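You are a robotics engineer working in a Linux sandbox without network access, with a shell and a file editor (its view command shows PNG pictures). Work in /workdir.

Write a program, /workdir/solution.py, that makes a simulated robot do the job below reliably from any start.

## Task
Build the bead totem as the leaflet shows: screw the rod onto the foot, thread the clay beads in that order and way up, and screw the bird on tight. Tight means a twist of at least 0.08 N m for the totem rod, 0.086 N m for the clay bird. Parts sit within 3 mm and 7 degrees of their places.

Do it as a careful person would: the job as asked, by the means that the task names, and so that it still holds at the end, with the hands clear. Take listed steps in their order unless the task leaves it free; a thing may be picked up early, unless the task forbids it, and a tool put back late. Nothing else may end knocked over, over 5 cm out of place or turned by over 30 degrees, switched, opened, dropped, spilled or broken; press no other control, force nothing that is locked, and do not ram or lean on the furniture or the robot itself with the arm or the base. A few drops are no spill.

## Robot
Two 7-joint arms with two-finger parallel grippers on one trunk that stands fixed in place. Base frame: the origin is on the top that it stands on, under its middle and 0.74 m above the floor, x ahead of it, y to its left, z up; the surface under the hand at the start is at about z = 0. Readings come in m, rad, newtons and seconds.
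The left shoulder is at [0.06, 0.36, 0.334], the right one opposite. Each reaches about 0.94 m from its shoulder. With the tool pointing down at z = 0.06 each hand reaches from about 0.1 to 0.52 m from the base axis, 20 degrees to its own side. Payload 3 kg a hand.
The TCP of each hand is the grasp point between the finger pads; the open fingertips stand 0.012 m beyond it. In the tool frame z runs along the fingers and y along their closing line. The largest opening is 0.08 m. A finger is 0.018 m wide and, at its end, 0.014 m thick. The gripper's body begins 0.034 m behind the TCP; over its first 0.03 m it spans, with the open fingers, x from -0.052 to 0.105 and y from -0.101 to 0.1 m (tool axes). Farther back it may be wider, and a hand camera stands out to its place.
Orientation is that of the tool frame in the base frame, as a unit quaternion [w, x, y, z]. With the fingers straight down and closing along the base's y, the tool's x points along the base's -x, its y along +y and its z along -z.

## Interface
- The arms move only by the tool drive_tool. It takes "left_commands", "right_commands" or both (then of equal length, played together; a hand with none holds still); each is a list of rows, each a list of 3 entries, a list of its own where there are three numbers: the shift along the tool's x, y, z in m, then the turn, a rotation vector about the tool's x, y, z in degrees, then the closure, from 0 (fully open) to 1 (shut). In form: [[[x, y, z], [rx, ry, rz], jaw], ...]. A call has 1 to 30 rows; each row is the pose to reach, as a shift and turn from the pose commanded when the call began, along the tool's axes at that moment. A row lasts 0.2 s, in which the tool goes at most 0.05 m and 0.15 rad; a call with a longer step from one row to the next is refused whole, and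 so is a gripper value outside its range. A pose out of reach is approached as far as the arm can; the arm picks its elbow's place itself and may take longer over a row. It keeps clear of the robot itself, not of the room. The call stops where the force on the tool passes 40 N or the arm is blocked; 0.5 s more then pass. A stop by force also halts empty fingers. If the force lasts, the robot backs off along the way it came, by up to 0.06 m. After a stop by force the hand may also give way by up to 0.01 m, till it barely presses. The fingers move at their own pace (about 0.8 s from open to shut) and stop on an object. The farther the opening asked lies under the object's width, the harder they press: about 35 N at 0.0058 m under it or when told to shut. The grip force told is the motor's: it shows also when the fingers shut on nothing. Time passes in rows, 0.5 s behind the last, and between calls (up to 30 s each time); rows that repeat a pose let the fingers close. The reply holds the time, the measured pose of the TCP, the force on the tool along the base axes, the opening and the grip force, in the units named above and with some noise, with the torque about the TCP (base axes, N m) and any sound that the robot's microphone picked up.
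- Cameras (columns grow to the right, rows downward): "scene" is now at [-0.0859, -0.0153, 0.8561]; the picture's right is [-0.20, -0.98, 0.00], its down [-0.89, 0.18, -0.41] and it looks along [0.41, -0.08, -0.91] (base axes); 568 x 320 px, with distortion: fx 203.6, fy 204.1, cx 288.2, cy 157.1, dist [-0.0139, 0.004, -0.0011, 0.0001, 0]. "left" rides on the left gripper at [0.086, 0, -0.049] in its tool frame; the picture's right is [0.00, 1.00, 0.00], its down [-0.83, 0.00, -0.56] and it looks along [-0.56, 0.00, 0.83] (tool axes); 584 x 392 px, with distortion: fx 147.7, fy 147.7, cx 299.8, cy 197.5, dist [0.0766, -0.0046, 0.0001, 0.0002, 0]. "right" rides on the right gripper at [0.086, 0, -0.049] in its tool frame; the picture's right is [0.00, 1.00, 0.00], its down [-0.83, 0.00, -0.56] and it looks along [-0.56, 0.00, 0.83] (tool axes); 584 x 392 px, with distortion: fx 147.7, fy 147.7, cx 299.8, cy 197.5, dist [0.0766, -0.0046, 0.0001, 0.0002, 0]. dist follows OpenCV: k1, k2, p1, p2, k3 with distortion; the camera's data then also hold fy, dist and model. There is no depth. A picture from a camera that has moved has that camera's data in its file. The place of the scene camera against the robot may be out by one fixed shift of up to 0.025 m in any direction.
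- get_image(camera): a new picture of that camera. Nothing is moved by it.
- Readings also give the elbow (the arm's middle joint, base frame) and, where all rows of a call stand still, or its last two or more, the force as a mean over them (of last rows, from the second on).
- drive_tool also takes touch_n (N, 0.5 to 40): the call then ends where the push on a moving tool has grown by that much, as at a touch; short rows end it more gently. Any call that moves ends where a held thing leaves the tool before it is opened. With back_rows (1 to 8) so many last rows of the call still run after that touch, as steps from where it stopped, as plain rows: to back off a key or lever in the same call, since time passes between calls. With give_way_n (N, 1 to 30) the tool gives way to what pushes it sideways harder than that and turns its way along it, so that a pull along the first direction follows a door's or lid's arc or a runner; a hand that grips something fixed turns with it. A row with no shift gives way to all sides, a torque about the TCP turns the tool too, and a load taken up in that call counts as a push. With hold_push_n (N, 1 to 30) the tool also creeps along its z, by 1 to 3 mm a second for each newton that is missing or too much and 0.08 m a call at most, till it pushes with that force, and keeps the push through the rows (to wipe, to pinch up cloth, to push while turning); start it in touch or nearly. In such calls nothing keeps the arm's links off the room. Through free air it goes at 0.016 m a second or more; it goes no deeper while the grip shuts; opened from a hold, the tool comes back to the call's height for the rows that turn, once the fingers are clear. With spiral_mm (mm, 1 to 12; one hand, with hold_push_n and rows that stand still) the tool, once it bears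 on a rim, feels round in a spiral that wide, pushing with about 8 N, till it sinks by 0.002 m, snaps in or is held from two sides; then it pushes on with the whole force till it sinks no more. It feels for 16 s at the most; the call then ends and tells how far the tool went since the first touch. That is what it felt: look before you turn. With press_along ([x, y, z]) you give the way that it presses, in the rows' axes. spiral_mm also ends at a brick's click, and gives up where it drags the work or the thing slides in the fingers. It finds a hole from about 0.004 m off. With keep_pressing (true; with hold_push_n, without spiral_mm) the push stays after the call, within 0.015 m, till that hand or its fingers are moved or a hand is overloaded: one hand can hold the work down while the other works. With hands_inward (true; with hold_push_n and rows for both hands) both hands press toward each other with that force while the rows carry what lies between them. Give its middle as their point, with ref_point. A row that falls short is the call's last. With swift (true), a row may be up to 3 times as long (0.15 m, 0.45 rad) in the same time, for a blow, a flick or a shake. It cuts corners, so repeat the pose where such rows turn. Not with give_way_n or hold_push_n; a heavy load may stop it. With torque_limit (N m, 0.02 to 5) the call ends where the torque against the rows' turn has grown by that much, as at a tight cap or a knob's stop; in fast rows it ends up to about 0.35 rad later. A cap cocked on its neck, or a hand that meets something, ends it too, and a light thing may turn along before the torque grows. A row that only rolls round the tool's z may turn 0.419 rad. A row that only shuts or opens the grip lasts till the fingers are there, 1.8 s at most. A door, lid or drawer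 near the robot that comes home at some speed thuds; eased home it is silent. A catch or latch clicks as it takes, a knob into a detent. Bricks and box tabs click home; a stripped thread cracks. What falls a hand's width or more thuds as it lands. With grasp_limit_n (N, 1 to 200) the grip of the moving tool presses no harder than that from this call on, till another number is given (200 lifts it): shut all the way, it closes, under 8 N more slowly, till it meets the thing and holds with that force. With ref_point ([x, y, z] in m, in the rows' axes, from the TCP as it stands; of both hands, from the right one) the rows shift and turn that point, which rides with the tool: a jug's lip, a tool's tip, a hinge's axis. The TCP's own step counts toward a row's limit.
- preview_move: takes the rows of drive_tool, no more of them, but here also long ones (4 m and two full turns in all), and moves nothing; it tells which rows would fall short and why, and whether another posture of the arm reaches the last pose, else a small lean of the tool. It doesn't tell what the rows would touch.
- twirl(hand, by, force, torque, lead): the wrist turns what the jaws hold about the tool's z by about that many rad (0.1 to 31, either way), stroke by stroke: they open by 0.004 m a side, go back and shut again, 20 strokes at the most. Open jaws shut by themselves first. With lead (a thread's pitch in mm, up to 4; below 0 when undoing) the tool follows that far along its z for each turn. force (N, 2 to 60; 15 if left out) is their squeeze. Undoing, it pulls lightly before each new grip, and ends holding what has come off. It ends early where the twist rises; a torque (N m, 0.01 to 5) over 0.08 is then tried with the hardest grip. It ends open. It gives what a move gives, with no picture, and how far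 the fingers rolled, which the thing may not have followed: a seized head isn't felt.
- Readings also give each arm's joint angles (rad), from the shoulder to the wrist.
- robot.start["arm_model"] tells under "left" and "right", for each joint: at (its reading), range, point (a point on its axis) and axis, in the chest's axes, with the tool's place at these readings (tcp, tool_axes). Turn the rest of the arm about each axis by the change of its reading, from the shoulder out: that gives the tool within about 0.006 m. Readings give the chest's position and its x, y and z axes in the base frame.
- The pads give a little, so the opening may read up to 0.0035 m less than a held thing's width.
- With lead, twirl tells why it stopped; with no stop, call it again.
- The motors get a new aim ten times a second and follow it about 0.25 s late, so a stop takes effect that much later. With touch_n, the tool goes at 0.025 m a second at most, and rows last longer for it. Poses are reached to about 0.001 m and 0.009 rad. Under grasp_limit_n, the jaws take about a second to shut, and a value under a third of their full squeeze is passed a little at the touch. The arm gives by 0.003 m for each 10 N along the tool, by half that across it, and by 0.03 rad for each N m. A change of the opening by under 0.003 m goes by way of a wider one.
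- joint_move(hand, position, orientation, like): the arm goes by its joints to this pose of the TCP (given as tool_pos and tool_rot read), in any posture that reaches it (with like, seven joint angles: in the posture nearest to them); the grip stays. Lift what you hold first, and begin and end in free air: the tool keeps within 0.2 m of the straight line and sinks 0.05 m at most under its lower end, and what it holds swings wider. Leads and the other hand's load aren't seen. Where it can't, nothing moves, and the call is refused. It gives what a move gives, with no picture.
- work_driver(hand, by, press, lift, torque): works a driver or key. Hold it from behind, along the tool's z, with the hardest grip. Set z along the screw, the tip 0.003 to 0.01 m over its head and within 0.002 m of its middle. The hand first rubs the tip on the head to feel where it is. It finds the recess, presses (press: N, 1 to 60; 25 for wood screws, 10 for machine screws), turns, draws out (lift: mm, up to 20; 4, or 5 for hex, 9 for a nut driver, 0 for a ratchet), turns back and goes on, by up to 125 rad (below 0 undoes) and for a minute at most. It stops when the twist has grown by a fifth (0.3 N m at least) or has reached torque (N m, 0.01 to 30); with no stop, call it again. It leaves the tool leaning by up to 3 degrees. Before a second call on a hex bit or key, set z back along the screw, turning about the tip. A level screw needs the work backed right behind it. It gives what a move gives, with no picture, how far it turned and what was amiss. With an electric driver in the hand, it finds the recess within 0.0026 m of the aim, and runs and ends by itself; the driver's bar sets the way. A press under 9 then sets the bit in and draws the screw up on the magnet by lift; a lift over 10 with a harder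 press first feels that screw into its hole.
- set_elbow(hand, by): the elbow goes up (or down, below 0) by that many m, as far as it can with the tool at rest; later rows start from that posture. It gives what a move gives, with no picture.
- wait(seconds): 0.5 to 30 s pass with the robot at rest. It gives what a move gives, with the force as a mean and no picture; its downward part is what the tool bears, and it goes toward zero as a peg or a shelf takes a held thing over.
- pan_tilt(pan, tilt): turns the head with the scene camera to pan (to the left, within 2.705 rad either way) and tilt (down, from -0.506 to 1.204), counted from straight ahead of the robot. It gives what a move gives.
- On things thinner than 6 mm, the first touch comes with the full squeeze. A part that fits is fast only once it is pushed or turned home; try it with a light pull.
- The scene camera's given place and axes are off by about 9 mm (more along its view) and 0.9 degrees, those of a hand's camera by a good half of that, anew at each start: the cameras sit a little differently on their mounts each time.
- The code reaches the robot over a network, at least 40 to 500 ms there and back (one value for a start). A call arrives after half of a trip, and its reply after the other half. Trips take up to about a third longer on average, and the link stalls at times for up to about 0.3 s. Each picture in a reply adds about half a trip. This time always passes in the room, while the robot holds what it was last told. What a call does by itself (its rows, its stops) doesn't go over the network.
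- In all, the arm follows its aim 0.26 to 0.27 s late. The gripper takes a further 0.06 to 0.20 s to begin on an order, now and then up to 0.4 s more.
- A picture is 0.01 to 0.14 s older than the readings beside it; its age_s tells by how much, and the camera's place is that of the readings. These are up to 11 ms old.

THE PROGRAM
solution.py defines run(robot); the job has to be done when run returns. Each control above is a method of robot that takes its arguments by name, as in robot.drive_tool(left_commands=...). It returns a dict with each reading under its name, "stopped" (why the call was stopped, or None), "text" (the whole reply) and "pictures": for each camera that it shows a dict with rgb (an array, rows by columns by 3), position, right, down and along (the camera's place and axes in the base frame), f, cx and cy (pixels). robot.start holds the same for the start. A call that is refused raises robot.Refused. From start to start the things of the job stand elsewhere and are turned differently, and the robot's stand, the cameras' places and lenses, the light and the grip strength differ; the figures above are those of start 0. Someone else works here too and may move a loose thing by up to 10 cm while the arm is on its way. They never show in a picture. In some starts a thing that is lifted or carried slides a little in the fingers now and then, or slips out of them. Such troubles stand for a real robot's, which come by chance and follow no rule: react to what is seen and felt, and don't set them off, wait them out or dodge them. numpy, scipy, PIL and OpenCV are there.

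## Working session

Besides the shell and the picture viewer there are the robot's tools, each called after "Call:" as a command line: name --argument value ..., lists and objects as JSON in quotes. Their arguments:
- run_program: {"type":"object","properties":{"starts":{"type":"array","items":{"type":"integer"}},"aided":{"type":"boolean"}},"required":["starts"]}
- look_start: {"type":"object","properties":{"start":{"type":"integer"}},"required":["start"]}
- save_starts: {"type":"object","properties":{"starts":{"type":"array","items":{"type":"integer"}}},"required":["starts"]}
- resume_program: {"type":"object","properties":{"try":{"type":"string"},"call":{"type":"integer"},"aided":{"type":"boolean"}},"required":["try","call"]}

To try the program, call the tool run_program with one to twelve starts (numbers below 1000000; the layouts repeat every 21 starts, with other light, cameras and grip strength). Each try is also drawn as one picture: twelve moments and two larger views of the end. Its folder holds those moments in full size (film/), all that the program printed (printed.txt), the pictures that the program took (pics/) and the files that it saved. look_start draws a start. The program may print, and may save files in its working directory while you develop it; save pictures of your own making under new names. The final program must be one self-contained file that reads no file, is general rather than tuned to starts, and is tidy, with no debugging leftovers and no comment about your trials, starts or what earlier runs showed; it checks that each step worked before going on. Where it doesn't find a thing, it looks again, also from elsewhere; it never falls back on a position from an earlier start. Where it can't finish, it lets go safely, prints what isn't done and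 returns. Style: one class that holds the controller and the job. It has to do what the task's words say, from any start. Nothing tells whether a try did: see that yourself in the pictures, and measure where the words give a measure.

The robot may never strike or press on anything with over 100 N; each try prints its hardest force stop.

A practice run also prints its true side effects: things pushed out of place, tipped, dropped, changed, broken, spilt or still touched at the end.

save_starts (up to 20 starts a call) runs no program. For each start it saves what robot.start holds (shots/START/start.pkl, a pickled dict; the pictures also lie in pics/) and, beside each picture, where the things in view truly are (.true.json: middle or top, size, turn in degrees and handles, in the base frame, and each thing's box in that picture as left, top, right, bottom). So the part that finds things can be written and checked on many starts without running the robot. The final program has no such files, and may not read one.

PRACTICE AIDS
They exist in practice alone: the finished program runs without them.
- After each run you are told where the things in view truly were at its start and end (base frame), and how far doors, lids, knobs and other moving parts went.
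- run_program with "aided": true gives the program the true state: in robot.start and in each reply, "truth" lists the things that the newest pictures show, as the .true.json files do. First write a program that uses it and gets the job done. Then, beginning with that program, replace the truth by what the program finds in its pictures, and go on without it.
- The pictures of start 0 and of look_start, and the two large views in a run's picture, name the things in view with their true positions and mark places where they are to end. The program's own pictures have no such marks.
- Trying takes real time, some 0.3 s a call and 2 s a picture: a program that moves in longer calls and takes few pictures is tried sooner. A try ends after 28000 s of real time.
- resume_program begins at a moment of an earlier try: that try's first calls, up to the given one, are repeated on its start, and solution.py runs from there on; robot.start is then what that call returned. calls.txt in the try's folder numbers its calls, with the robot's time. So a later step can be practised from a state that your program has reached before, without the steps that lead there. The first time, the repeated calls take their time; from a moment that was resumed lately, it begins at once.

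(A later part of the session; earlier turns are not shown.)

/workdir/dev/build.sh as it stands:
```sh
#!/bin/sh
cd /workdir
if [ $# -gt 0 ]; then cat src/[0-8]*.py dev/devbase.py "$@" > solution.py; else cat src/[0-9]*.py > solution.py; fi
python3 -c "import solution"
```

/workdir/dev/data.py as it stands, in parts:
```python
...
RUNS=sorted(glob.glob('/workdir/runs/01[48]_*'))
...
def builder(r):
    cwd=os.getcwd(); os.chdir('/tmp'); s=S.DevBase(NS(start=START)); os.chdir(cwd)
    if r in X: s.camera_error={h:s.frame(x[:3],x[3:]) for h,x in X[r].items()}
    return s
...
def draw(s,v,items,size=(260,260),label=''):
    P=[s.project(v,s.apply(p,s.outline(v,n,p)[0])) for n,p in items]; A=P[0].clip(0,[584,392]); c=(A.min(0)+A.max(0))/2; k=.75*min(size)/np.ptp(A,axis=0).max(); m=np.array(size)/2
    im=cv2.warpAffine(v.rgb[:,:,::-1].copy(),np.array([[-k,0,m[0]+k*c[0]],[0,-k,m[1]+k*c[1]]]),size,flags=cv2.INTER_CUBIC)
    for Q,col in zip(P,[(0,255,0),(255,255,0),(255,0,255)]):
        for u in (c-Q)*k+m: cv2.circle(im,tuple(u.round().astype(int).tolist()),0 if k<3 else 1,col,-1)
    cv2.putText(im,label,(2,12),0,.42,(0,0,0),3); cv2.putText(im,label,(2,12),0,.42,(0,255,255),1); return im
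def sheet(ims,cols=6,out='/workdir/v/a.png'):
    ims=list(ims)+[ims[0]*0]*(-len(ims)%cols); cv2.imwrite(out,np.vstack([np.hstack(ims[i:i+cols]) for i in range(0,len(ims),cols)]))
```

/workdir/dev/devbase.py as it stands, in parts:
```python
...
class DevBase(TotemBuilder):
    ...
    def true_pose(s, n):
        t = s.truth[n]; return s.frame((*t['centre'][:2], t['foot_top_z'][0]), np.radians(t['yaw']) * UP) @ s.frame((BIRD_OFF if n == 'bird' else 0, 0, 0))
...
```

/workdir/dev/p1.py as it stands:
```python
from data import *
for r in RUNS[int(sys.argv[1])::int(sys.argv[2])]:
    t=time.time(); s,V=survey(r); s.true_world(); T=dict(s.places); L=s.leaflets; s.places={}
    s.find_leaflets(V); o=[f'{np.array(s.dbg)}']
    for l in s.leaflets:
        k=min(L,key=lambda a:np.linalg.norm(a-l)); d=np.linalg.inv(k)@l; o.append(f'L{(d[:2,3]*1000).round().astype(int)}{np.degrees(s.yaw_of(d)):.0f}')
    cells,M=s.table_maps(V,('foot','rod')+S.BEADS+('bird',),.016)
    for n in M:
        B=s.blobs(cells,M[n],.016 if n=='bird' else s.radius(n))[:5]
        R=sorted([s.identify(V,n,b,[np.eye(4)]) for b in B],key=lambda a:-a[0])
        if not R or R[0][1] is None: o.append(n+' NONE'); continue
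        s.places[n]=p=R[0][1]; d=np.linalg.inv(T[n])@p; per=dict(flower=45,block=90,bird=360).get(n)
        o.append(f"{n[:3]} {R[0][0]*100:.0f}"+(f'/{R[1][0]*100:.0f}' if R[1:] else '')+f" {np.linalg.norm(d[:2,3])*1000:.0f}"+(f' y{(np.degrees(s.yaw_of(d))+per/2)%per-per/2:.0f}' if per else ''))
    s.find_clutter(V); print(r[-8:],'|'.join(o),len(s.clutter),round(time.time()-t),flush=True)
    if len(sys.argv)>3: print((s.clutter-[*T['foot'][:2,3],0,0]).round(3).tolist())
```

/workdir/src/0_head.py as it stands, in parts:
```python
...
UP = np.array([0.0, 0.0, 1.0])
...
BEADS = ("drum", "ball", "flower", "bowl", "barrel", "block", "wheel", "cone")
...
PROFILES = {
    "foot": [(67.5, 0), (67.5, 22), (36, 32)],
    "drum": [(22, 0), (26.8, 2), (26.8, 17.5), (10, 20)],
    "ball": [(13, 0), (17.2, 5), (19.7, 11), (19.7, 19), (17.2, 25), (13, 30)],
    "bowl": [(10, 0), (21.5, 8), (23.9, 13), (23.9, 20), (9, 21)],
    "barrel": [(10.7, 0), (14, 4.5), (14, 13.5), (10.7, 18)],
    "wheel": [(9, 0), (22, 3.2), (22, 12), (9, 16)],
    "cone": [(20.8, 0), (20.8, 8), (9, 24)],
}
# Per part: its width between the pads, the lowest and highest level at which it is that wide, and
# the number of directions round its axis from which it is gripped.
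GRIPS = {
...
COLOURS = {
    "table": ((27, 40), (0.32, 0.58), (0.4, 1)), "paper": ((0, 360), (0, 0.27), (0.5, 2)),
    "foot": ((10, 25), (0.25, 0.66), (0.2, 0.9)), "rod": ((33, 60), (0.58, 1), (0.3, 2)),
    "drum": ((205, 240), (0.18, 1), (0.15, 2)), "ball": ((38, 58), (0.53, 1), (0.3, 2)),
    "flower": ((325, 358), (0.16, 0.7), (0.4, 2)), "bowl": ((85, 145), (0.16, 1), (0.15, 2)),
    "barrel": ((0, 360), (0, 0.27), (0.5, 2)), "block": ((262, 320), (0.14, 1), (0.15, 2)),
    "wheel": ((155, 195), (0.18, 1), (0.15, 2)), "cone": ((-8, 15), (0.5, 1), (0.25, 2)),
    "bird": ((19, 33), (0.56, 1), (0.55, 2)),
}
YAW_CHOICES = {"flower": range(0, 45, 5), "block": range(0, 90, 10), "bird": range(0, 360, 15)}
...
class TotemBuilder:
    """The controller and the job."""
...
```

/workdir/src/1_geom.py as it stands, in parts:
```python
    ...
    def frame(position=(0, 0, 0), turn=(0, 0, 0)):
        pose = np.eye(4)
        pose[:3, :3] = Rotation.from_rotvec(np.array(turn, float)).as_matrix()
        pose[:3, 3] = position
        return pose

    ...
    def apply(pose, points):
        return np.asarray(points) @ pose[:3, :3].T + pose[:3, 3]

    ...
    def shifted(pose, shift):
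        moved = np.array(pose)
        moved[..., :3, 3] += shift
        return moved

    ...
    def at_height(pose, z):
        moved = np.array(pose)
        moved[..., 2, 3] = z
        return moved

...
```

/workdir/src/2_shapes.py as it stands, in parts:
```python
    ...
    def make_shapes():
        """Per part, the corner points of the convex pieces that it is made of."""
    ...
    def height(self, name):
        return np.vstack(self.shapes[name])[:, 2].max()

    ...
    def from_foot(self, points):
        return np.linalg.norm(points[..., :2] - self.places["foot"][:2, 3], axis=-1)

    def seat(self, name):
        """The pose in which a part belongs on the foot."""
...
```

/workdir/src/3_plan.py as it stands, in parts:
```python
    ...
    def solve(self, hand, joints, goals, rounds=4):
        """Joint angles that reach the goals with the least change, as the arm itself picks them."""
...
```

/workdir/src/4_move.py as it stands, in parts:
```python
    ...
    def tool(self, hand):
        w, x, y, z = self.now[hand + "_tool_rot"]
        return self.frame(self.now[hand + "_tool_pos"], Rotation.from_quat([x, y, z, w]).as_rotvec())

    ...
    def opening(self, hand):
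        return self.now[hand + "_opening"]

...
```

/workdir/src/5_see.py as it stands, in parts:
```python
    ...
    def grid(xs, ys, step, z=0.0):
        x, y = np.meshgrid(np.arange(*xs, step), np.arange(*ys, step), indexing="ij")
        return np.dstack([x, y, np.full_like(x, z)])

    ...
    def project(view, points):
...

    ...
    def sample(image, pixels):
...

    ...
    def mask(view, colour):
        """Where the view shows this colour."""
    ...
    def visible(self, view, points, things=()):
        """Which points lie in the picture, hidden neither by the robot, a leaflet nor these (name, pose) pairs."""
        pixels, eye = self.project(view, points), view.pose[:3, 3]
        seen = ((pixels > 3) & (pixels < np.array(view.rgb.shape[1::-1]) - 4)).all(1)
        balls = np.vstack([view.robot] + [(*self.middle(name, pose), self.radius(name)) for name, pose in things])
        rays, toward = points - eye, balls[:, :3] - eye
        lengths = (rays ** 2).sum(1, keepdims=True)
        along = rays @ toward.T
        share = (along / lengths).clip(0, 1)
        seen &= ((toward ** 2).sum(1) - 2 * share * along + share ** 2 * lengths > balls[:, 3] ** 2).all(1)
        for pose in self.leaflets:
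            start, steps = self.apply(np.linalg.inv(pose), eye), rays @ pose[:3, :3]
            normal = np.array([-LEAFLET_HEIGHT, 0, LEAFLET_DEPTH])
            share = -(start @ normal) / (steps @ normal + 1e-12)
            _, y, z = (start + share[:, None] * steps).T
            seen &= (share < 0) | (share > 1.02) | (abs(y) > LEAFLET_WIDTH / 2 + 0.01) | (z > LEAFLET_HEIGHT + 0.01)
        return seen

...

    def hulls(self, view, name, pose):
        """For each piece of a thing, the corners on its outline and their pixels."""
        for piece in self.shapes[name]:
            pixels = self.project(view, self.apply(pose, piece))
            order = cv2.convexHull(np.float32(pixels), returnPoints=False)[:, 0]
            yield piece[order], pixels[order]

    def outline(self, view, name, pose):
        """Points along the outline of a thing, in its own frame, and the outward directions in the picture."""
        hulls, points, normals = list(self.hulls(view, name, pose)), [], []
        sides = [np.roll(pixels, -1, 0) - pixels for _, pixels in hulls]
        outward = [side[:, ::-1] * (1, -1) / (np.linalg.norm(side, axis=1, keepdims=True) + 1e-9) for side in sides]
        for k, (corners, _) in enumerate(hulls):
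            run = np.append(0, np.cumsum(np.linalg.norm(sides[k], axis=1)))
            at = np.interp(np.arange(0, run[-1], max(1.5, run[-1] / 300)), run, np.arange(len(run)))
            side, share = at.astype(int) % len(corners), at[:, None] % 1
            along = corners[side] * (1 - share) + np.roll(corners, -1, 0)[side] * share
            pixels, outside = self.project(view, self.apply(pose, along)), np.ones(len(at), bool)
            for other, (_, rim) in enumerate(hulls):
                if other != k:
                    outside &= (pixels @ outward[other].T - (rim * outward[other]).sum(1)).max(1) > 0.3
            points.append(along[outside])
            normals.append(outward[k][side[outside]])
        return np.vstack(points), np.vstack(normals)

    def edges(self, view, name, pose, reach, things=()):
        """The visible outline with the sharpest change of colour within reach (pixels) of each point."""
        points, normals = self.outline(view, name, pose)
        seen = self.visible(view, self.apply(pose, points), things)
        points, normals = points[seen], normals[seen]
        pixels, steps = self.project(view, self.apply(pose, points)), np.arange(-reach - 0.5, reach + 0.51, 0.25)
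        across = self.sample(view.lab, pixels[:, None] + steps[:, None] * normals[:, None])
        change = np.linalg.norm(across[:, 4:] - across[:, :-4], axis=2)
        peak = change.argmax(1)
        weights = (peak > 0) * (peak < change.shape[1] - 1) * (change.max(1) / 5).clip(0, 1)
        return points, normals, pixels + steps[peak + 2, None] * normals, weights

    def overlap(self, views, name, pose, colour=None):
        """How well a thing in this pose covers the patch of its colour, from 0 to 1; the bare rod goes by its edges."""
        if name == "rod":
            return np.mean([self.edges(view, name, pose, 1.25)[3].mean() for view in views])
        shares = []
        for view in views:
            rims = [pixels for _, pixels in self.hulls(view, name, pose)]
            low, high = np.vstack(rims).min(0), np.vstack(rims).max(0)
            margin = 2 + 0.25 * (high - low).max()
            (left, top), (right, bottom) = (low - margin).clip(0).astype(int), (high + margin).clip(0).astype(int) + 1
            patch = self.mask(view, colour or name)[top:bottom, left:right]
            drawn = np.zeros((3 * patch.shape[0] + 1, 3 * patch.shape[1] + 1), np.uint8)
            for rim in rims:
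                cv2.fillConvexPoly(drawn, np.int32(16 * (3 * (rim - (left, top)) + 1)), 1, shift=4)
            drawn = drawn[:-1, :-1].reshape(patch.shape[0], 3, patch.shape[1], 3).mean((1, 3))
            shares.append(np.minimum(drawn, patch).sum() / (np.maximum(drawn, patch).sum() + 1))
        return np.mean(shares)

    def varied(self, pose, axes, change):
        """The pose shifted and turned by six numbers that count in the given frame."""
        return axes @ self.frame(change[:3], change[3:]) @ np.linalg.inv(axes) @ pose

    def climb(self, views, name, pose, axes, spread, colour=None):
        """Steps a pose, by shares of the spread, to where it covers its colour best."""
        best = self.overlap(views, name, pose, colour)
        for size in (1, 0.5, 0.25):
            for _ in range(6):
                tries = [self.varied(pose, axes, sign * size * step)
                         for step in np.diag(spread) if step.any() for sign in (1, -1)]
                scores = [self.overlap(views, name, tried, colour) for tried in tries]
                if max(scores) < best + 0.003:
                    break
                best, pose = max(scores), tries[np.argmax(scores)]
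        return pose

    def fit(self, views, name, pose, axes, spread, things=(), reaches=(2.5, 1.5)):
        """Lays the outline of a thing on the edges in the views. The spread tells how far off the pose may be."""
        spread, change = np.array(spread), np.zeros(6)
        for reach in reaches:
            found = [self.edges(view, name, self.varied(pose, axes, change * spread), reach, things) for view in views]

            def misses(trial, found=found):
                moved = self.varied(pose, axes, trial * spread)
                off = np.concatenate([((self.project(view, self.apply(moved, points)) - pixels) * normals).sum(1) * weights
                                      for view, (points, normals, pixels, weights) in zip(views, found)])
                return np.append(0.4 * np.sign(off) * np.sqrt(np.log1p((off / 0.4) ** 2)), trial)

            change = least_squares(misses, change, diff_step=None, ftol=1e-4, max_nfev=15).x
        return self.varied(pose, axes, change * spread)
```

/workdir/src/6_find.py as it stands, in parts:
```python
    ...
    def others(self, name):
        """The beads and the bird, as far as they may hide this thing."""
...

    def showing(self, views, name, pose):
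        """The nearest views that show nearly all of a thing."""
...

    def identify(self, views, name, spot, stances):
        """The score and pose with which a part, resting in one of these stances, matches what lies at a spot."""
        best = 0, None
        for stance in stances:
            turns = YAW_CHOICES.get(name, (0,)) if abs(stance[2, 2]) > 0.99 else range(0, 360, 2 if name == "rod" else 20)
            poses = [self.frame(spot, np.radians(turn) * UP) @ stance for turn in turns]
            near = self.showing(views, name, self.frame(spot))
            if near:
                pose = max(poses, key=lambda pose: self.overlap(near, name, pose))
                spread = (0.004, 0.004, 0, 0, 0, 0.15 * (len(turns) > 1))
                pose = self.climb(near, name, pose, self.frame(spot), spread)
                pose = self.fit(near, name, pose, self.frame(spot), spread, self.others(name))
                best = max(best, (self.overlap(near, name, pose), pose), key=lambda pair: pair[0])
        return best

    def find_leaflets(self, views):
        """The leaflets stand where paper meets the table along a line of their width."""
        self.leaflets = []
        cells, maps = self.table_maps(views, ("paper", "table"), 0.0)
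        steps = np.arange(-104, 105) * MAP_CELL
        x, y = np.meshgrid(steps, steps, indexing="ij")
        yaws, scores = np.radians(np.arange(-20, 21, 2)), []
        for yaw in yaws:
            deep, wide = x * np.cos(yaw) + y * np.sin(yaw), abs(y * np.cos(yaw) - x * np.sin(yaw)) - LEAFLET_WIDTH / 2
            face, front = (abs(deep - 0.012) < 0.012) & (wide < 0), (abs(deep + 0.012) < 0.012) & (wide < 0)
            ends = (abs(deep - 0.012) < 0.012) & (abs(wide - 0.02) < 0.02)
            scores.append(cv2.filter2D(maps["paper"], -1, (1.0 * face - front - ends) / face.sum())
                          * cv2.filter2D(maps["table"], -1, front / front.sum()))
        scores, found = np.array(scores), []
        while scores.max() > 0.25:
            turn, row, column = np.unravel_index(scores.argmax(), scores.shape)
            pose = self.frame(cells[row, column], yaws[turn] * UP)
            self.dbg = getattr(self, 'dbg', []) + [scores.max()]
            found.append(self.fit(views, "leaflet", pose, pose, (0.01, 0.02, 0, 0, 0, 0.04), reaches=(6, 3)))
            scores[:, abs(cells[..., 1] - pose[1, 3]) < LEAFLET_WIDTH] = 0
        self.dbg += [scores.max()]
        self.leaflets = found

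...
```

```bash
cd /workdir; export OMP_NUM_THREADS=1; cp -r src src_bak1
python3 - <<'EOF'
import re
s=open('src/5_see.py').read()
a=s.index('    def overlap('); b=s.index('    def varied('); c=s.index('    def climb('); d=s.index('    def fit(')
match='''    def match(self, views, name, poses, shifts=np.zeros((1, 3))):
        """Tries each pose with each shift. Returns the best score, from 0 to 1, and that pose.

        An outline scores where it lies on an edge with the thing's colour inside and not outside.
        """
        scores = np.zeros((len(poses), len(shifts)))
        for row, pose in zip(scores, poses):
            for view in views:
                points, normals = self.outline(view, name, self.shifted(pose, shifts.mean(0)))
                pixels = self.project(view, self.apply(pose, points) + shifts[:, None])
                step, colour = (self.sample(image, pixels - 1.3 * normals) - self.sample(image, pixels + 1.3 * normals)
                                for image in (view.lab, self.mask(view, name)))
                edge = 1 - 5 / (5 + np.linalg.norm(step, axis=2))
                row += (edge if name == "rod" else 0.6 * edge + 0.4 * colour).sum(1) / (len(points) + 1) / len(views)
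        pose, shift = np.unravel_index(scores.argmax(), scores.shape)
        return scores.max(), self.shifted(poses[pose], shifts[shift])

'''
s=s[:a]+match+s[b:c]+s[d:]
s=s.replace('''        """Points along the outline of a thing, in its own frame, and the outward directions in the picture."""''','''        """Points along the visible outline of a thing, in its own frame, and the outward directions in the picture."""''')
s=s.replace('''        return np.vstack(points), np.vstack(normals)
''','''        seen = self.visible(view, self.apply(pose, np.vstack(points)), self.others(name))
        return np.vstack(points)[seen], np.vstack(normals)[seen]
''')
s=s.replace('''    def edges(self, view, name, pose, reach, things=()):
        """The visible outline with the sharpest change of colour within reach (pixels) of each point."""
        points, normals = self.outline(view, name, pose)
        seen = self.visible(view, self.apply(pose, points), things)
        points, normals = points[seen], normals[seen]
''','''    def edges(self, view, name, pose, reach):
        """The outline with the sharpest change of colour within reach (pixels) of each point."""
        points, normals = self.outline(view, name, pose)
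''')
s=s.replace('spread, things=(), reaches','spread, reaches').replace('reach, things) for view','reach) for view')
open('src/5_see.py','w').write(s)
s=open('src/6_find.py').read()
a=s.index('    def identify('); b=s.index('    def find_leaflets(')
s=s[:a]+'''    def refine(self, views, name, poses, step=0.001):
        """The score and pose of a thing that rests on the table near one of these poses."""
        pose = self.match(views, name, poses, step * self.grid((-4, 5), (-4, 5), 1.0).reshape(-1, 3))[1]
        turn = 0.15 * (name in YAW_CHOICES or abs(pose[2, 2]) < 0.99)
        pose = self.fit(views, name, pose, self.frame(pose[:3, 3]), (0.004, 0.004, 0.0007, 0, 0, turn))
        return self.match(views, name, [pose])

    def identify(self, views, name, spot, stance):
        """The score and pose with which a part, resting in this stance, matches what lies at a spot."""
        turns = YAW_CHOICES.get(name, (0,)) if abs(stance[2, 2]) > 0.99 else range(0, 360, 2 if name == "rod" else 20)
        poses = [self.frame(spot, np.radians(turn) * UP) @ stance for turn in turns]
        near = self.showing(views, name, self.frame(spot))
        return self.refine(near, name, poses, 0.002) if near else (0, None)

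'''+s[b:]
open('src/6_find.py','w').write(s)
EOF
dev/build.sh dev/e6.py; sed -i "s/s.identify(V,n,b,\[np.eye(4)\])/s.identify(V,n,b,s.frame((0,0,.012*(n=='rod'))))/" dev/p1.py; cd dev; (python3 p1.py 0 2 > /tmp/a.txt 2>&1 &  python3 p1.py 1 2 > /tmp/b.txt 2>&1; wait); cat /tmp/a.txt /tmp/b.txt | sed 's/\[0.*\]-\?[0-9]*|foo/foo/'
```

```text
4_start0 foo 71/15 1|rod 64/40 1|dru 82/44 2|bal 86/44 0|flo 81 1 y-0|bow 88 1|bar 81/53 1|blo 76 2 y-2|whe 83 1|con 76/0 2|bir 78 0 y0 10 6
_start12 foo 68/29 0|rod 67/39 0|dru 81/42 0|bal 87/48 1|flo 78 1 y-1|bow 85 1|bar 78/53 1|blo 74 1 y-1|whe 83 1|con 85 0|bir 75 1 y1 15 6
4_start6 foo 67/17 2|rod 65/38 2|dru 88/45 1|bal 90/45 1|flo 79 2 y-0|bow 89 0|bar 76/53 1|blo 73 1 y0|whe 84 1|con 80 1|bir 75 1 y1 11 6
_start21 foo 71/14 1|rod 68/41 1|dru 83/46 2|bal 89/39 0|flo 80 1 y0|bow 88 1|bar 80/55 1|blo 76 2 y-1|whe 83 1|con 78 2|bir 82 1 y0 10 6
_start23 foo 68/12 2|rod 58/41 1|dru 79/44 2|bal 84/40 1|flo 78 1 y-0|bow 87 1|bar 79/45 1|blo 73 2 y0|whe 80 1|con 84 2|bir 81 0 y-2 11 6
_start26 foo 70/31 1|rod 68/46 2|dru 77/45 2|bal 86/41 1|flo 81 1 y1|bow 87 1|bar 75/54 1|blo 76 1 y2|whe 84 1|con 86 1|bir 86 1 y0 14 5
_start28 foo 70/16 1|rod 66/40 2|dru 74/45 2|bal 89/45 1|flo 81 1 y-0|bow 89 0|bar 75/53 2|blo 73 2 y0|whe 86 0|con 78 2|bir 84 1 y-1 11 6
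_start33 foo 70/25 1|rod 65/39 1|dru 85/43 1|bal 85/47 0|flo 81 1 y0|bow 88 1|bar 83/49 1|blo 77 1 y-2|whe 85 1|con 86 1|bir 76 1 y0 11 6
_start39 foo 68/19 0|rod 66/43 1|dru 79/44 1|bal 85/41 1|flo 78 0 y1|bow 88 0|bar 81/51 1|blo 76 1 y1|whe 85 1|con 83 1|bir 80 1 y1 16 6
_start10 foo 70/25 0|rod 66/46 1|dru 83/46 0|bal 86/41 1|flo 82 1 y-0|bow 88 1|bar 75/50 1|blo 73 0 y0|whe 83 1|con 84 1|bir 79 1 y-1 14 6
4_start3 foo 70/19 1|rod 67/46 1|dru 89/45 1|bal 90/49 1|flo 76 2 y0|bow 83 2|bar 82/53 1|blo 72 1 y1|whe 82 1|con 85 1|bir 76 2 y0 14 6
4_start7 foo 70/18 1|rod 66/37 1|dru 73/42 1|bal 89/39 1|flo 82 0 y-0|bow 88 0|bar 76/50 1|blo 70 1 y2|whe 83 0|con 81 1|bir 83 1 y-0 11 6
_start22 foo 71/14 1|rod 67/38 1|dru 82/43 1|bal 79/42 1|flo 76 1 y-1|bow 88 1|bar 81/51 1|blo 74 1 y-0|whe 82 1|con 86 1|bir 81 2 y1 12 6
_start25 foo 72/16 1|rod 67/43 1|dru 80/45 1|bal 89/45 1|flo 82 1 y1|bow 89 0|bar 76/53 1|blo 73 1 y-1|whe 84 0|con 85 1|bir 84 1 y-1 14 6
_start27 foo 70/25 0|rod 63/36 0|dru 86/44 0|bal 90/43 1|flo 80 1 y0|bow 84 1|bar 80/50 0|blo 76 1 y-1|whe 81 1|con 82 1|bir 76 0 y-0 13 6
_start30 foo 68/12 1|rod 64/37 2|dru 84/43 1|bal 85/40 0|flo 78 1 y1|bow 86 1|bar 80/51 0|blo 68 1 y1|whe 83 2|con 85 2|bir 82 1 y1 12 6
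_start36 foo 67/13 1|rod 64/40 1|dru 77/45 1|bal 83/40 1|flo 67 1 y0|bow 86 1|bar 74/53 1|blo 71 2 y-0|whe 82 1|con 81 0|bir 80 1 y-1 13 6
_start41 foo 70/25 0|rod 64/43 1|dru 81/42 1|bal 90/46 0|flo 79 1 y-1|bow 88 1|bar 79/48 1|blo 73 1 y1|whe 80 1|con 82 1|bir 82 1 y0 10 5
```

```bash
cd /workdir; export OMP_NUM_THREADS=1; sed -i 's/row += (edge if name == "rod"/row += (1.15 * edge if name == "rod"/' src/5_see.py; dev/build.sh dev/e6.py; cat > dev/p3.py <<'EOF'
from data import *
ims=[]
for n in sys.argv[1:]:
    A=[];E=[];H=[];F=[];Z=[];W=[]
    for r in RUNS:
        s=builder(r); tv=[]
        for f in sorted(glob.glob(f'{r}/p*_{n}_*.pkl')):
            tag=f.split('_')[-1][:-4]
            if tag not in('above','around','held','seated'): continue
            v=view(s,f,True); h=v.hand; T=s.tool(h); tr=s.true_pose(n)
            if tag=='above':
                va=v; s.places[n]=tr; sa,pa=s.refine([v],n,[s.shifted(tr,(.002,-.002,0))]); null=s.refine([v],n,[s.shifted(tr,(.02,-.01,0))])[0]; tv=[]
            if tag=='around':
                sb,p=s.refine([va,v],n,[s.at_height(pa,tr[2,3])]); A.append([sa,s.match([v],n,[p])[0],null,s.match([v],n,[s.shifted(p,(.005,.005,0))])[0]])
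                E.append(np.r_[(pa-tr)[:3,3]@T[:3,:2]*1000,(p-tr)[:3,3]@T[:3,:3]*1000]); grip=np.linalg.inv(T)@p; grip[1,3]=0
            if tag=='held' and s.opening(h)>.004:
                sc,q=s.match([v],n,[T@grip],np.arange(-.014,.0061,.0005)[:,None]*S.UP); d=(q-T@grip)[2,3]*1000; H.append([d,sc])
                if abs(d)>1.6: print('   ',f[-34:],d,round(sc,2),'true',round((tr-T@grip)[2,3]*1000,1)); ims.append(draw(s,v,[(n,q),(n,T@grip)],label=f[-34:-4]))
                ft=s.true_pose('foot')
                if s.from_foot(T[:3,3])<.02:
                    tv.append(v); sc,q=s.refine([v],'foot',[ft]); F.append(np.r_[(q-ft)[:3,3]@T[:3,:2]*1000,sc])
            if tag=='seated' and n in S.BEADS:
                sc,q=s.match([v],n,[s.seat(n)],np.arange(-.005,.03,.001)[:,None]*S.UP); Z.append([(q-tr)[2,3]*1000,sc])
    A,H,F,Z=map(np.array,(A,H,F,Z or [[0,0]]))
    print(f'{n:6} near/around min',A.min(0)[:2],'null max',A.max(0)[2:],'err',np.mean(E,0).round(1),np.std(E,0).round(1),'| held',H.mean(0),H.std(0)[0].round(1),H.min(0)[1].round(2),'| foot',F.mean(0),F.std(0)[:2],F.min(0)[2].round(2),'| seat',Z.mean(0),Z.std(0)[0].round(1),Z.min(0)[1].round(2),flush=True)
if ims: sheet(ims[:24],out='/workdir/v/%s.png'%sys.argv[1])
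EOF
cd dev; (python3 p3.py rod drum ball flower > /tmp/a.txt 2>&1 &  python3 p3.py bowl barrel block wheel cone bird > /tmp/b.txt 2>&1; wait); cat /tmp/a.txt /tmp/b.txt
```

```text
    /014_start0/p074_left_rod_held.pkl -8.499999999999993 0.7 true 0.2
    014_start10/p053_left_rod_held.pkl -8.499999999999993 0.67 true 1.1
    014_start12/p054_left_rod_held.pkl -11.499999999999996 0.74 true 0.3
    014_start12/p057_left_rod_held.pkl -4.99999999999999 0.69 true 0.4
    014_start12/p059_left_rod_held.pkl -6.999999999999992 0.67 true 0.4
    /014_start3/p053_left_rod_held.pkl -11.999999999999996 0.69 true 0.5
    /014_start3/p055_left_rod_held.pkl -3.4999999999999893 0.7 true 0.4
    /014_start3/p058_left_rod_held.pkl -2.4999999999999885 0.72 true 0.8
    /014_start6/p054_left_rod_held.pkl -9.499999999999995 0.73 true 0.9
    18_start21/p053_right_rod_held.pkl -1.999999999999988 0.75 true 0.6
    18_start21/p056_right_rod_held.pkl -1.999999999999988 0.71 true 0.2
    18_start23/p053_right_rod_held.pkl -5.499999999999991 0.6 true 0.8
    018_start26/p053_left_rod_held.pkl -11.999999999999996 0.72 true 0.2
    018_start27/p060_left_rod_held.pkl -6.499999999999992 0.66 true 0.5
    018_start28/p052_left_rod_held.pkl -4.49999999999999 0.6 true 0.9
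    018_start28/p059_left_rod_held.pkl -4.99999999999999 0.69 true 0.8
    018_start33/p054_left_rod_held.pkl -6.499999999999992 0.52 true 1.2
    018_start33/p057_left_rod_held.pkl -7.999999999999993 0.65 true 1.3
    018_start33/p060_left_rod_held.pkl -6.999999999999992 0.67 true 1.1
    018_start36/p054_left_rod_held.pkl -3.99999999999999 0.7 true 0.7
    018_start36/p056_left_rod_held.pkl -1.999999999999988 0.75 true 0.9
    18_start39/p052_right_rod_held.pkl -4.49999999999999 0.55 true 0.4
    18_start39/p054_right_rod_held.pkl -13.999999999999998 0.6 true 0.6
    18_start39/p059_right_rod_held.pkl -2.999999999999989 0.64 true -0.1
    018_start41/p053_left_rod_held.pkl -13.499999999999998 0.72 true 1.3
rod    near/around min [0.6507 0.6476] null max [0.5652 0.7251] err [ 0.9  0.1 -1.9  0.1  0.6] [1.1 0.6 1.3 0.6 0.3] | held [-3.2857  0.6889] 4.0 0.52 | foot [-0.1592  0.0631  0.6993] [0.7277 0.5486] 0.61 | seat [0. 0.] 0.0 0
    14_start0/p131_right_drum_held.pkl 2.0000000000000018 0.58 true 0.8
    4_start12/p106_right_drum_held.pkl 2.0000000000000018 0.57 true 0.4
    4_start12/p110_right_drum_held.pkl 2.0000000000000018 0.55 true 0.7
    8_start26/p124_right_drum_held.pkl 2.0000000000000018 0.56 true 0.2
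    8_start36/p121_right_drum_held.pkl -2.0000000000000018 0.58 true -1.3
drum   near/around min [0.6905 0.4459] null max [0.2457 0.3205] err [-0.8 -0.  -0.8 -0.   0.6] [0.6 0.8 0.7 0.7 0.4] | held [0.5182 0.5839] 0.8 0.18 | foot [-0.3081 -0.2739  0.5886] [0.8057 0.6267] 0.35 | seat [-1.6875  0.7285] 0.8 0.68
    8_start22/p128_right_ball_held.pkl -12.499999999999996 0.22 true -47.8
    8_start22/p153_right_ball_held.pkl 2.0000000000000018 0.48 true 1.3
    18_start23/p141_left_ball_held.pkl 3.0000000000000027 0.47 true 0.6
    18_start25/p138_left_ball_held.pkl 6.0000000000000195 0.15 true -48.6
    18_start27/p161_left_ball_held.pkl 3.0000000000000027 0.5 true 0.8
    18_start27/p164_left_ball_held.pkl 2.500000000000002 0.47 true -0.2
    18_start33/p157_left_ball_held.pkl 3.0000000000000027 0.46 true 0.9
    18_start33/p160_left_ball_held.pkl 3.0000000000000027 0.44 true 0.5
    8_start39/p137_right_ball_held.pkl 2.0000000000000018 0.44 true 1.8
ball   near/around min [0.6417 0.373 ] null max [0.2673 0.3391] err [-1.4  0.3 -1.6  0.3  1.1] [0.8 0.6 0.7 0.7 0.5] | held [0.3333 0.4938] 2.4 0.15 | foot [-0.1505  0.0159  0.7117] [0.7156 0.7035] 0.68 | seat [-0.6667  0.7454] 1.4 0.64
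    _start22/p182_left_flower_held.pkl -4.5000000000000036 0.68 true -4.5
    _start22/p185_left_flower_held.pkl -5.000000000000004 0.74 true -4.4
    _start23/p170_left_flower_held.pkl -5.500000000000005 0.58 true -4.3
    _start23/p175_left_flower_held.pkl -6.000000000000005 0.55 true -4.7
    start36/p177_right_flower_held.pkl -6.000000000000005 0.56 true -5.7
    start36/p181_right_flower_held.pkl -6.000000000000005 0.57 true -5.9
flower near/around min [0.6719 0.4584] null max [0.2119 0.278 ] err [-0.3  0.2 -0.5  0.3  1. ] [0.6 0.6 0.6 0.6 0.6] | held [-1.0606  0.6423] 2.2 0.47 | foot [ 0.0428 -0.0648  0.6091] [0.4761 0.6528] 0.35 | seat [-1.9     0.7556] 0.8 0.66
    8_start23/p201_right_bowl_held.pkl 2.0000000000000018 0.53 true 0.9
bowl   near/around min [0.4929 0.3154] null max [0.2272 0.3013] err [-0.6 -0.  -0.2  0.   0.6] [1.3 0.7 0.6 0.7 0.6] | held [0.     0.5842] 0.7 0.41 | foot [-0.5646 -0.2014  0.706 ] [0.6663 0.7415] 0.66 | seat [-1.1111  0.7086] 1.0 0.63
    _start21/p227_left_barrel_held.pkl 3.0000000000000027 0.39 true 0.2
    _start30/p237_left_barrel_held.pkl -8.000000000000007 0.29 true -0.0
    _start30/p242_left_barrel_held.pkl 3.500000000000003 0.39 true 0.2
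barrel near/around min [0.5252 0.0915] null max [0.1979 0.2667] err [-3.6  8.9 -3.5  8.9  0.2] [10.8 25.8 10.8 25.8  0.5] | held [-0.0926  0.4446] 1.8 0.29 | foot [-0.4267 -0.1717  0.714 ] [0.6182 0.4954] 0.69 | seat [-0.7778  0.7407] 1.1 0.68
block  near/around min [0.5979 0.3641] null max [0.2657 0.2827] err [-0.2  0.4 -0.2  0.2  0.6] [0.9 0.9 0.8 1.  0.6] | held [-0.1786  0.5605] 0.5 0.18 | foot [-0.4002  0.056   0.6876] [0.6642 0.8281] 0.59 | seat [0.     0.5642] 2.4 0.39
wheel  near/around min [0.719  0.4718] null max [0.1942 0.3228] err [-0.2  0.4 -0.4  0.4  0.4] [0.5 0.7 0.6 0.6 0.7] | held [-0.1429  0.5916] 0.7 0.49 | foot [-0.4974  0.0149  0.6905] [0.9059 0.5391] 0.58 | seat [-1.8571  0.7746] 1.2 0.68
cone   near/around min [0.7219 0.4957] null max [0.2544 0.3849] err [-0.9  0.1 -1.   0.1  0.2] [0.7 0.4 0.7 0.5 0.4] | held [0.0476 0.6979] 0.5 0.59 | foot [-0.4033 -0.2341  0.7079] [0.5926 0.4329] 0.63 | seat [0.5714 0.7518] 1.2 0.66
    4_start10/p336_right_bird_held.pkl -14.0 0.23 true 0.3
    4_start10/p339_right_bird_held.pkl -6.499999999999992 0.22 true 0.5
    18_start30/p358_left_bird_held.pkl -13.999999999999998 0.23 true -10.7
    18_start30/p361_left_bird_held.pkl 3.0000000000000164 0.26 true -10.2
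bird   near/around min [0.7169 0.4199] null max [0.2747 0.2953] err [-0.9  0.1 -1.2  0.3  0.6] [0.8 0.5 0.6 0.5 0.4] | held [-1.52   0.511] 4.0 0.22 | foot [-0.1568 -0.1969  0.6867] [0.8178 0.8052] 0.65 | seat [0. 0.] 0.0 0
```

```bash
cd /workdir/dev; export OMP_NUM_THREADS=1; cat > /tmp/q.py <<'EOF'
import sys; sys.path.insert(0,'/workdir/dev')
from data import *
ims=[]
for r in [x for x in RUNS if x[-2:] in('26','39')]:
    s=builder(r); s.shapes['nut']=s.shapes['rod'][:1]; S.COLOURS['nut']=S.COLOURS['rod']
    for n in ('rod','ball','bowl','barrel'):
        for tag in ('above','around','seated' if n!='rod' else 'held'):
            f=sorted(glob.glob(f'{r}/p*_{n}_{tag}.pkl'))[-1]; v=view(s,f,True); tr=s.true_pose(n)
            m='nut' if n=='rod' else n
            ims.append(draw(s,v,[(m,tr)],label=f[-30:-4]))
sheet(ims)
EOF
python3 /tmp/q.py
```

```text
(no output)
```

View /workdir/v/a.png

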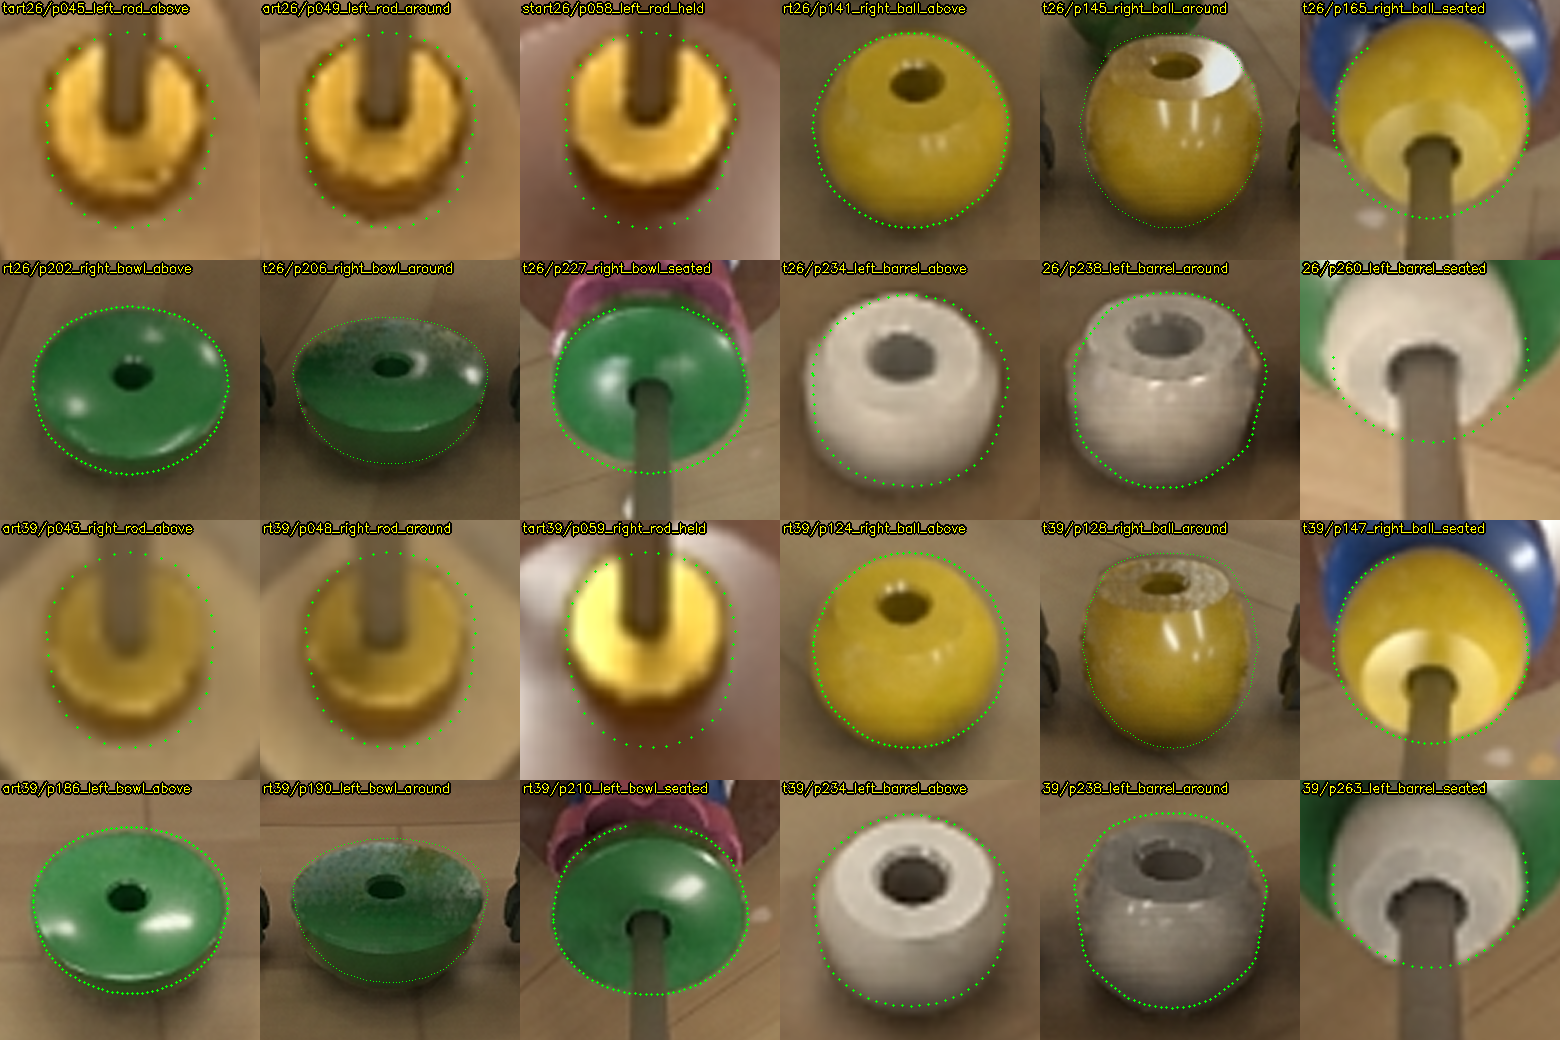

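```bash
cd /workdir; export OMP_NUM_THREADS=1; python3 - <<'EOF'
s=open('src/5_see.py').read()
a=s.index('    def hulls('); b=s.index('    def edges(')
s=s[:a]+'''    def rim(self, view, piece, pose):
        """Points along the outline of a convex piece, their pixels and the outward directions there."""
        pixels = self.project(view, self.apply(pose, piece))
        order = cv2.convexHull(np.float32(pixels), returnPoints=False)[:, 0]
        order = np.append(order, order[0])
        sides = np.diff(pixels[order], axis=0)
        lengths = np.linalg.norm(sides, axis=1, keepdims=True) + 1e-9
        run = np.append(0, np.cumsum(lengths))
        steps = np.arange(0, run[-1], max(1.5, run[-1] / 300))
        points = np.column_stack([np.interp(steps, run, values) for values in piece[order].T])
        outward = (sides[:, ::-1] * (1, -1) / lengths)[np.searchsorted(run[1:-1], steps)]
        return points, self.project(view, self.apply(pose, points)), outward

    def outline(self, view, name, pose):
        """Points along the visible outline of a thing and its bore, and the outward directions in the picture."""
        rims, points, normals = [self.rim(view, piece, pose) for piece in self.shapes[name]], [], []
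        for along, pixels, outward in rims:
            beyond = [(pixels @ out.T - (rim * out).sum(1)).max(1) for _, rim, out in rims]
            outermost = np.min(beyond, 0) > -0.01
            points.append(along[outermost])
            normals.append(outward[outermost])
        level = self.apply(np.linalg.inv(pose), view.pose[:3, 3])[2]
        face = np.clip(level, 0, self.height(name))
        if name in BEADS and abs(level - face) > 0.015:
            along, _, outward = self.rim(view, self.shapes["bore"][0] + face * UP, pose)
            points.append(along)
            normals.append(-outward)
        seen = self.visible(view, self.apply(pose, np.vstack(points)), self.others(name))
        return np.vstack(points)[seen], np.vstack(normals)[seen]

'''+s[b:]
s=s.replace('share = (along / lengths).clip(0, 1)','share = (along / lengths).clip(0, [np.inf] * len(view.robot) + [1] * len(things))')
s=s.replace('"""Which points lie in the picture, hidden neither by the robot, a leaflet nor these (name, pose) pairs."""','"""Which points show clear of the robot, and hidden neither by a leaflet nor by these (name, pose) pairs."""')
open('src/5_see.py','w').write(s)
s=open('src/0_head.py').read()
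s=s.replace('''    "cone": [(20.8, 0), (20.8, 8), (9, 24)],
''','''    "cone": [(20.8, 0), (20.8, 8), (9, 24)],
    "nut": [(12.5, 0), (12.5, 16)],
    "bore": [(5.2, 0)],
''')
s=s.replace('''"bird": ((19, 33), (0.56, 1), (0.55, 2)),''','''"bird": ((19, 33), (0.56, 1), (0.45, 2)), "nut": ((33, 60), (0.58, 1), (0.3, 2)),''').replace('''"barrel": ((0, 360), (0, 0.27), (0.5, 2))''','''"barrel": ((0, 360), (0, 0.29), (0.3, 2))''')
open('src/0_head.py','w').write(s)
EOF
dev/build.sh dev/e6.py; cat > dev/sf2.py <<'EOF'
from data import *
from scipy.optimize import least_squares
for n in sys.argv[1:]:
    m='rod' if n=='nut' else n; G=[]
    for r in RUNS:
        for f in sorted(glob.glob(f'{r}/p*_{m}_*.pkl')):
            tag=f.split('_')[-1][:-4]
            if tag=='above': s=builder(r); va=view(s,f,True); ta=s.true_pose(m)
            if tag=='around':
                v=view(s,f,True); tr=s.true_pose(m)
                if abs(tr-ta).max()<.003: G.append((s,[va,v],tr))
    P=np.array(S.PROFILES[n],float); bore=np.array([5.2,0.]); off=np.zeros((len(G),3)); K=len(P)
    for it in range(3):
        S.PROFILES[n]=P.tolist(); S.PROFILES['bore']=[tuple(bore)]; sh=S.TotemBuilder.make_shapes(); rows=[];rhs=[];W=[]
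        for g,(s,V,tr) in enumerate(G):
            s.shapes=sh; p=s.shifted(tr,off[g]/1000)
            for v in V:
                pts,nr,px,w=s.edges(v,n,p,2 if it==0 else 1.5); u=s.project(v,s.apply(p,pts))
                J=lambda d:((s.project(v,s.apply(p,pts)+d/1000)-u)*nr).sum(1)
                rad=np.linalg.norm(pts[:,:2],axis=1); jr=J((pts*[1,1,0]/rad[:,None])@p[:3,:3].T); jz=J(S.UP); isb=rad<.007
                B=np.array([np.interp(pts[:,2]*1000,P[:,1],np.eye(K)[k]) for k in range(K)]).T*~isb[:,None]
                A=np.zeros((len(pts),2*K+2+3*len(G))); A[:,:K]=B*jr[:,None]; A[:,K+1:2*K-1]=(B*jz[:,None])[:,1:-1]; A[:,2*K]=isb*jr; A[:,2*K+1]=isb*jz
                for k in range(3): A[:,2*K+2+3*g+k]=J(np.eye(3)[k])
                rows.append(A); rhs.append(((px-u)*nr).sum(1)); W.append(w)
        A=np.vstack(rows); b=np.concatenate(rhs); w=np.concatenate(W); x=np.zeros(A.shape[1]); x0=np.r_[np.zeros(2*K+2),off.ravel()]; pr=np.r_[np.ones(2*K+2)*6,np.ones(3*len(G))*12]
        for _ in range(6):
            ww=w**2/(1+((b-A@x)/.5)**2); x=np.linalg.solve(A.T@(A*ww[:,None])+np.diag(pr),A.T@(ww*b)-pr*x0)
        P+=x[:2*K].reshape(2,K).T; bore+=x[2*K:2*K+2]; off+=x[2*K+2:].reshape(-1,3)
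    print(n,P.round(1).tolist(),'bore',bore.round(1),'off',off.mean(0).round(1),off.std(0).round(1),'res',np.median(abs(b-A@x)[w>.5]).round(2),flush=True)
EOF
cd dev; (python3 sf2.py nut drum ball > /tmp/a.txt 2>&1 &  python3 sf2.py bowl barrel wheel cone > /tmp/b.txt 2>&1; wait); cat /tmp/a.txt /tmp/b.txt
```

```text
nut [[10.3, 0.0], [11.5, 16.0]] bore [5.2 0. ] off [ 0.  0. -0.] [0.1 0.1 0. ] res 0.28
drum [[22.0, 0.0], [26.1, 1.6], [26.2, 18.2], [10.0, 20.0]] bore [ 5.2 -0.5] off [0.  0.1 0. ] [0.6 0.6 0.3] res 0.27
ball [[12.2, 0.0], [16.9, 6.0], [19.1, 11.2], [19.2, 18.5], [17.1, 24.8], [12.9, 30.0]] bore [ 5.3 -0.3] off [-0.2 -0.1 -0.3] [0.5 0.5 0.4] res 0.28
bowl [[10.8, 0.0], [21.4, 7.4], [22.5, 13.3], [23.8, 19.4], [9.0, 21.0]] bore [ 5.  -0.9] off [ 0.1  0.1 -0. ] [0.5 0.4 0.4] res 0.27
barrel [[11.0, 0.0], [13.5, 3.4], [13.9, 12.8], [10.7, 18.0]] bore [ 5.4 -0.3] off [ 0.2 -0.1 -0.1] [0.3 0.4 0.5] res 0.24
wheel [[9.0, 0.0], [21.3, 2.2], [22.0, 11.8], [9.0, 16.0]] bore [ 5. -1.] off [ 0.1 -0.1 -0. ] [0.4 0.5 0.5] res 0.25
cone [[20.2, 0.0], [20.7, 6.7], [9.7, 24.0]] bore [ 5.4 -0.2] off [ 0.  -0.3 -0. ] [0.4 0.3 0.4] res 0.25
```

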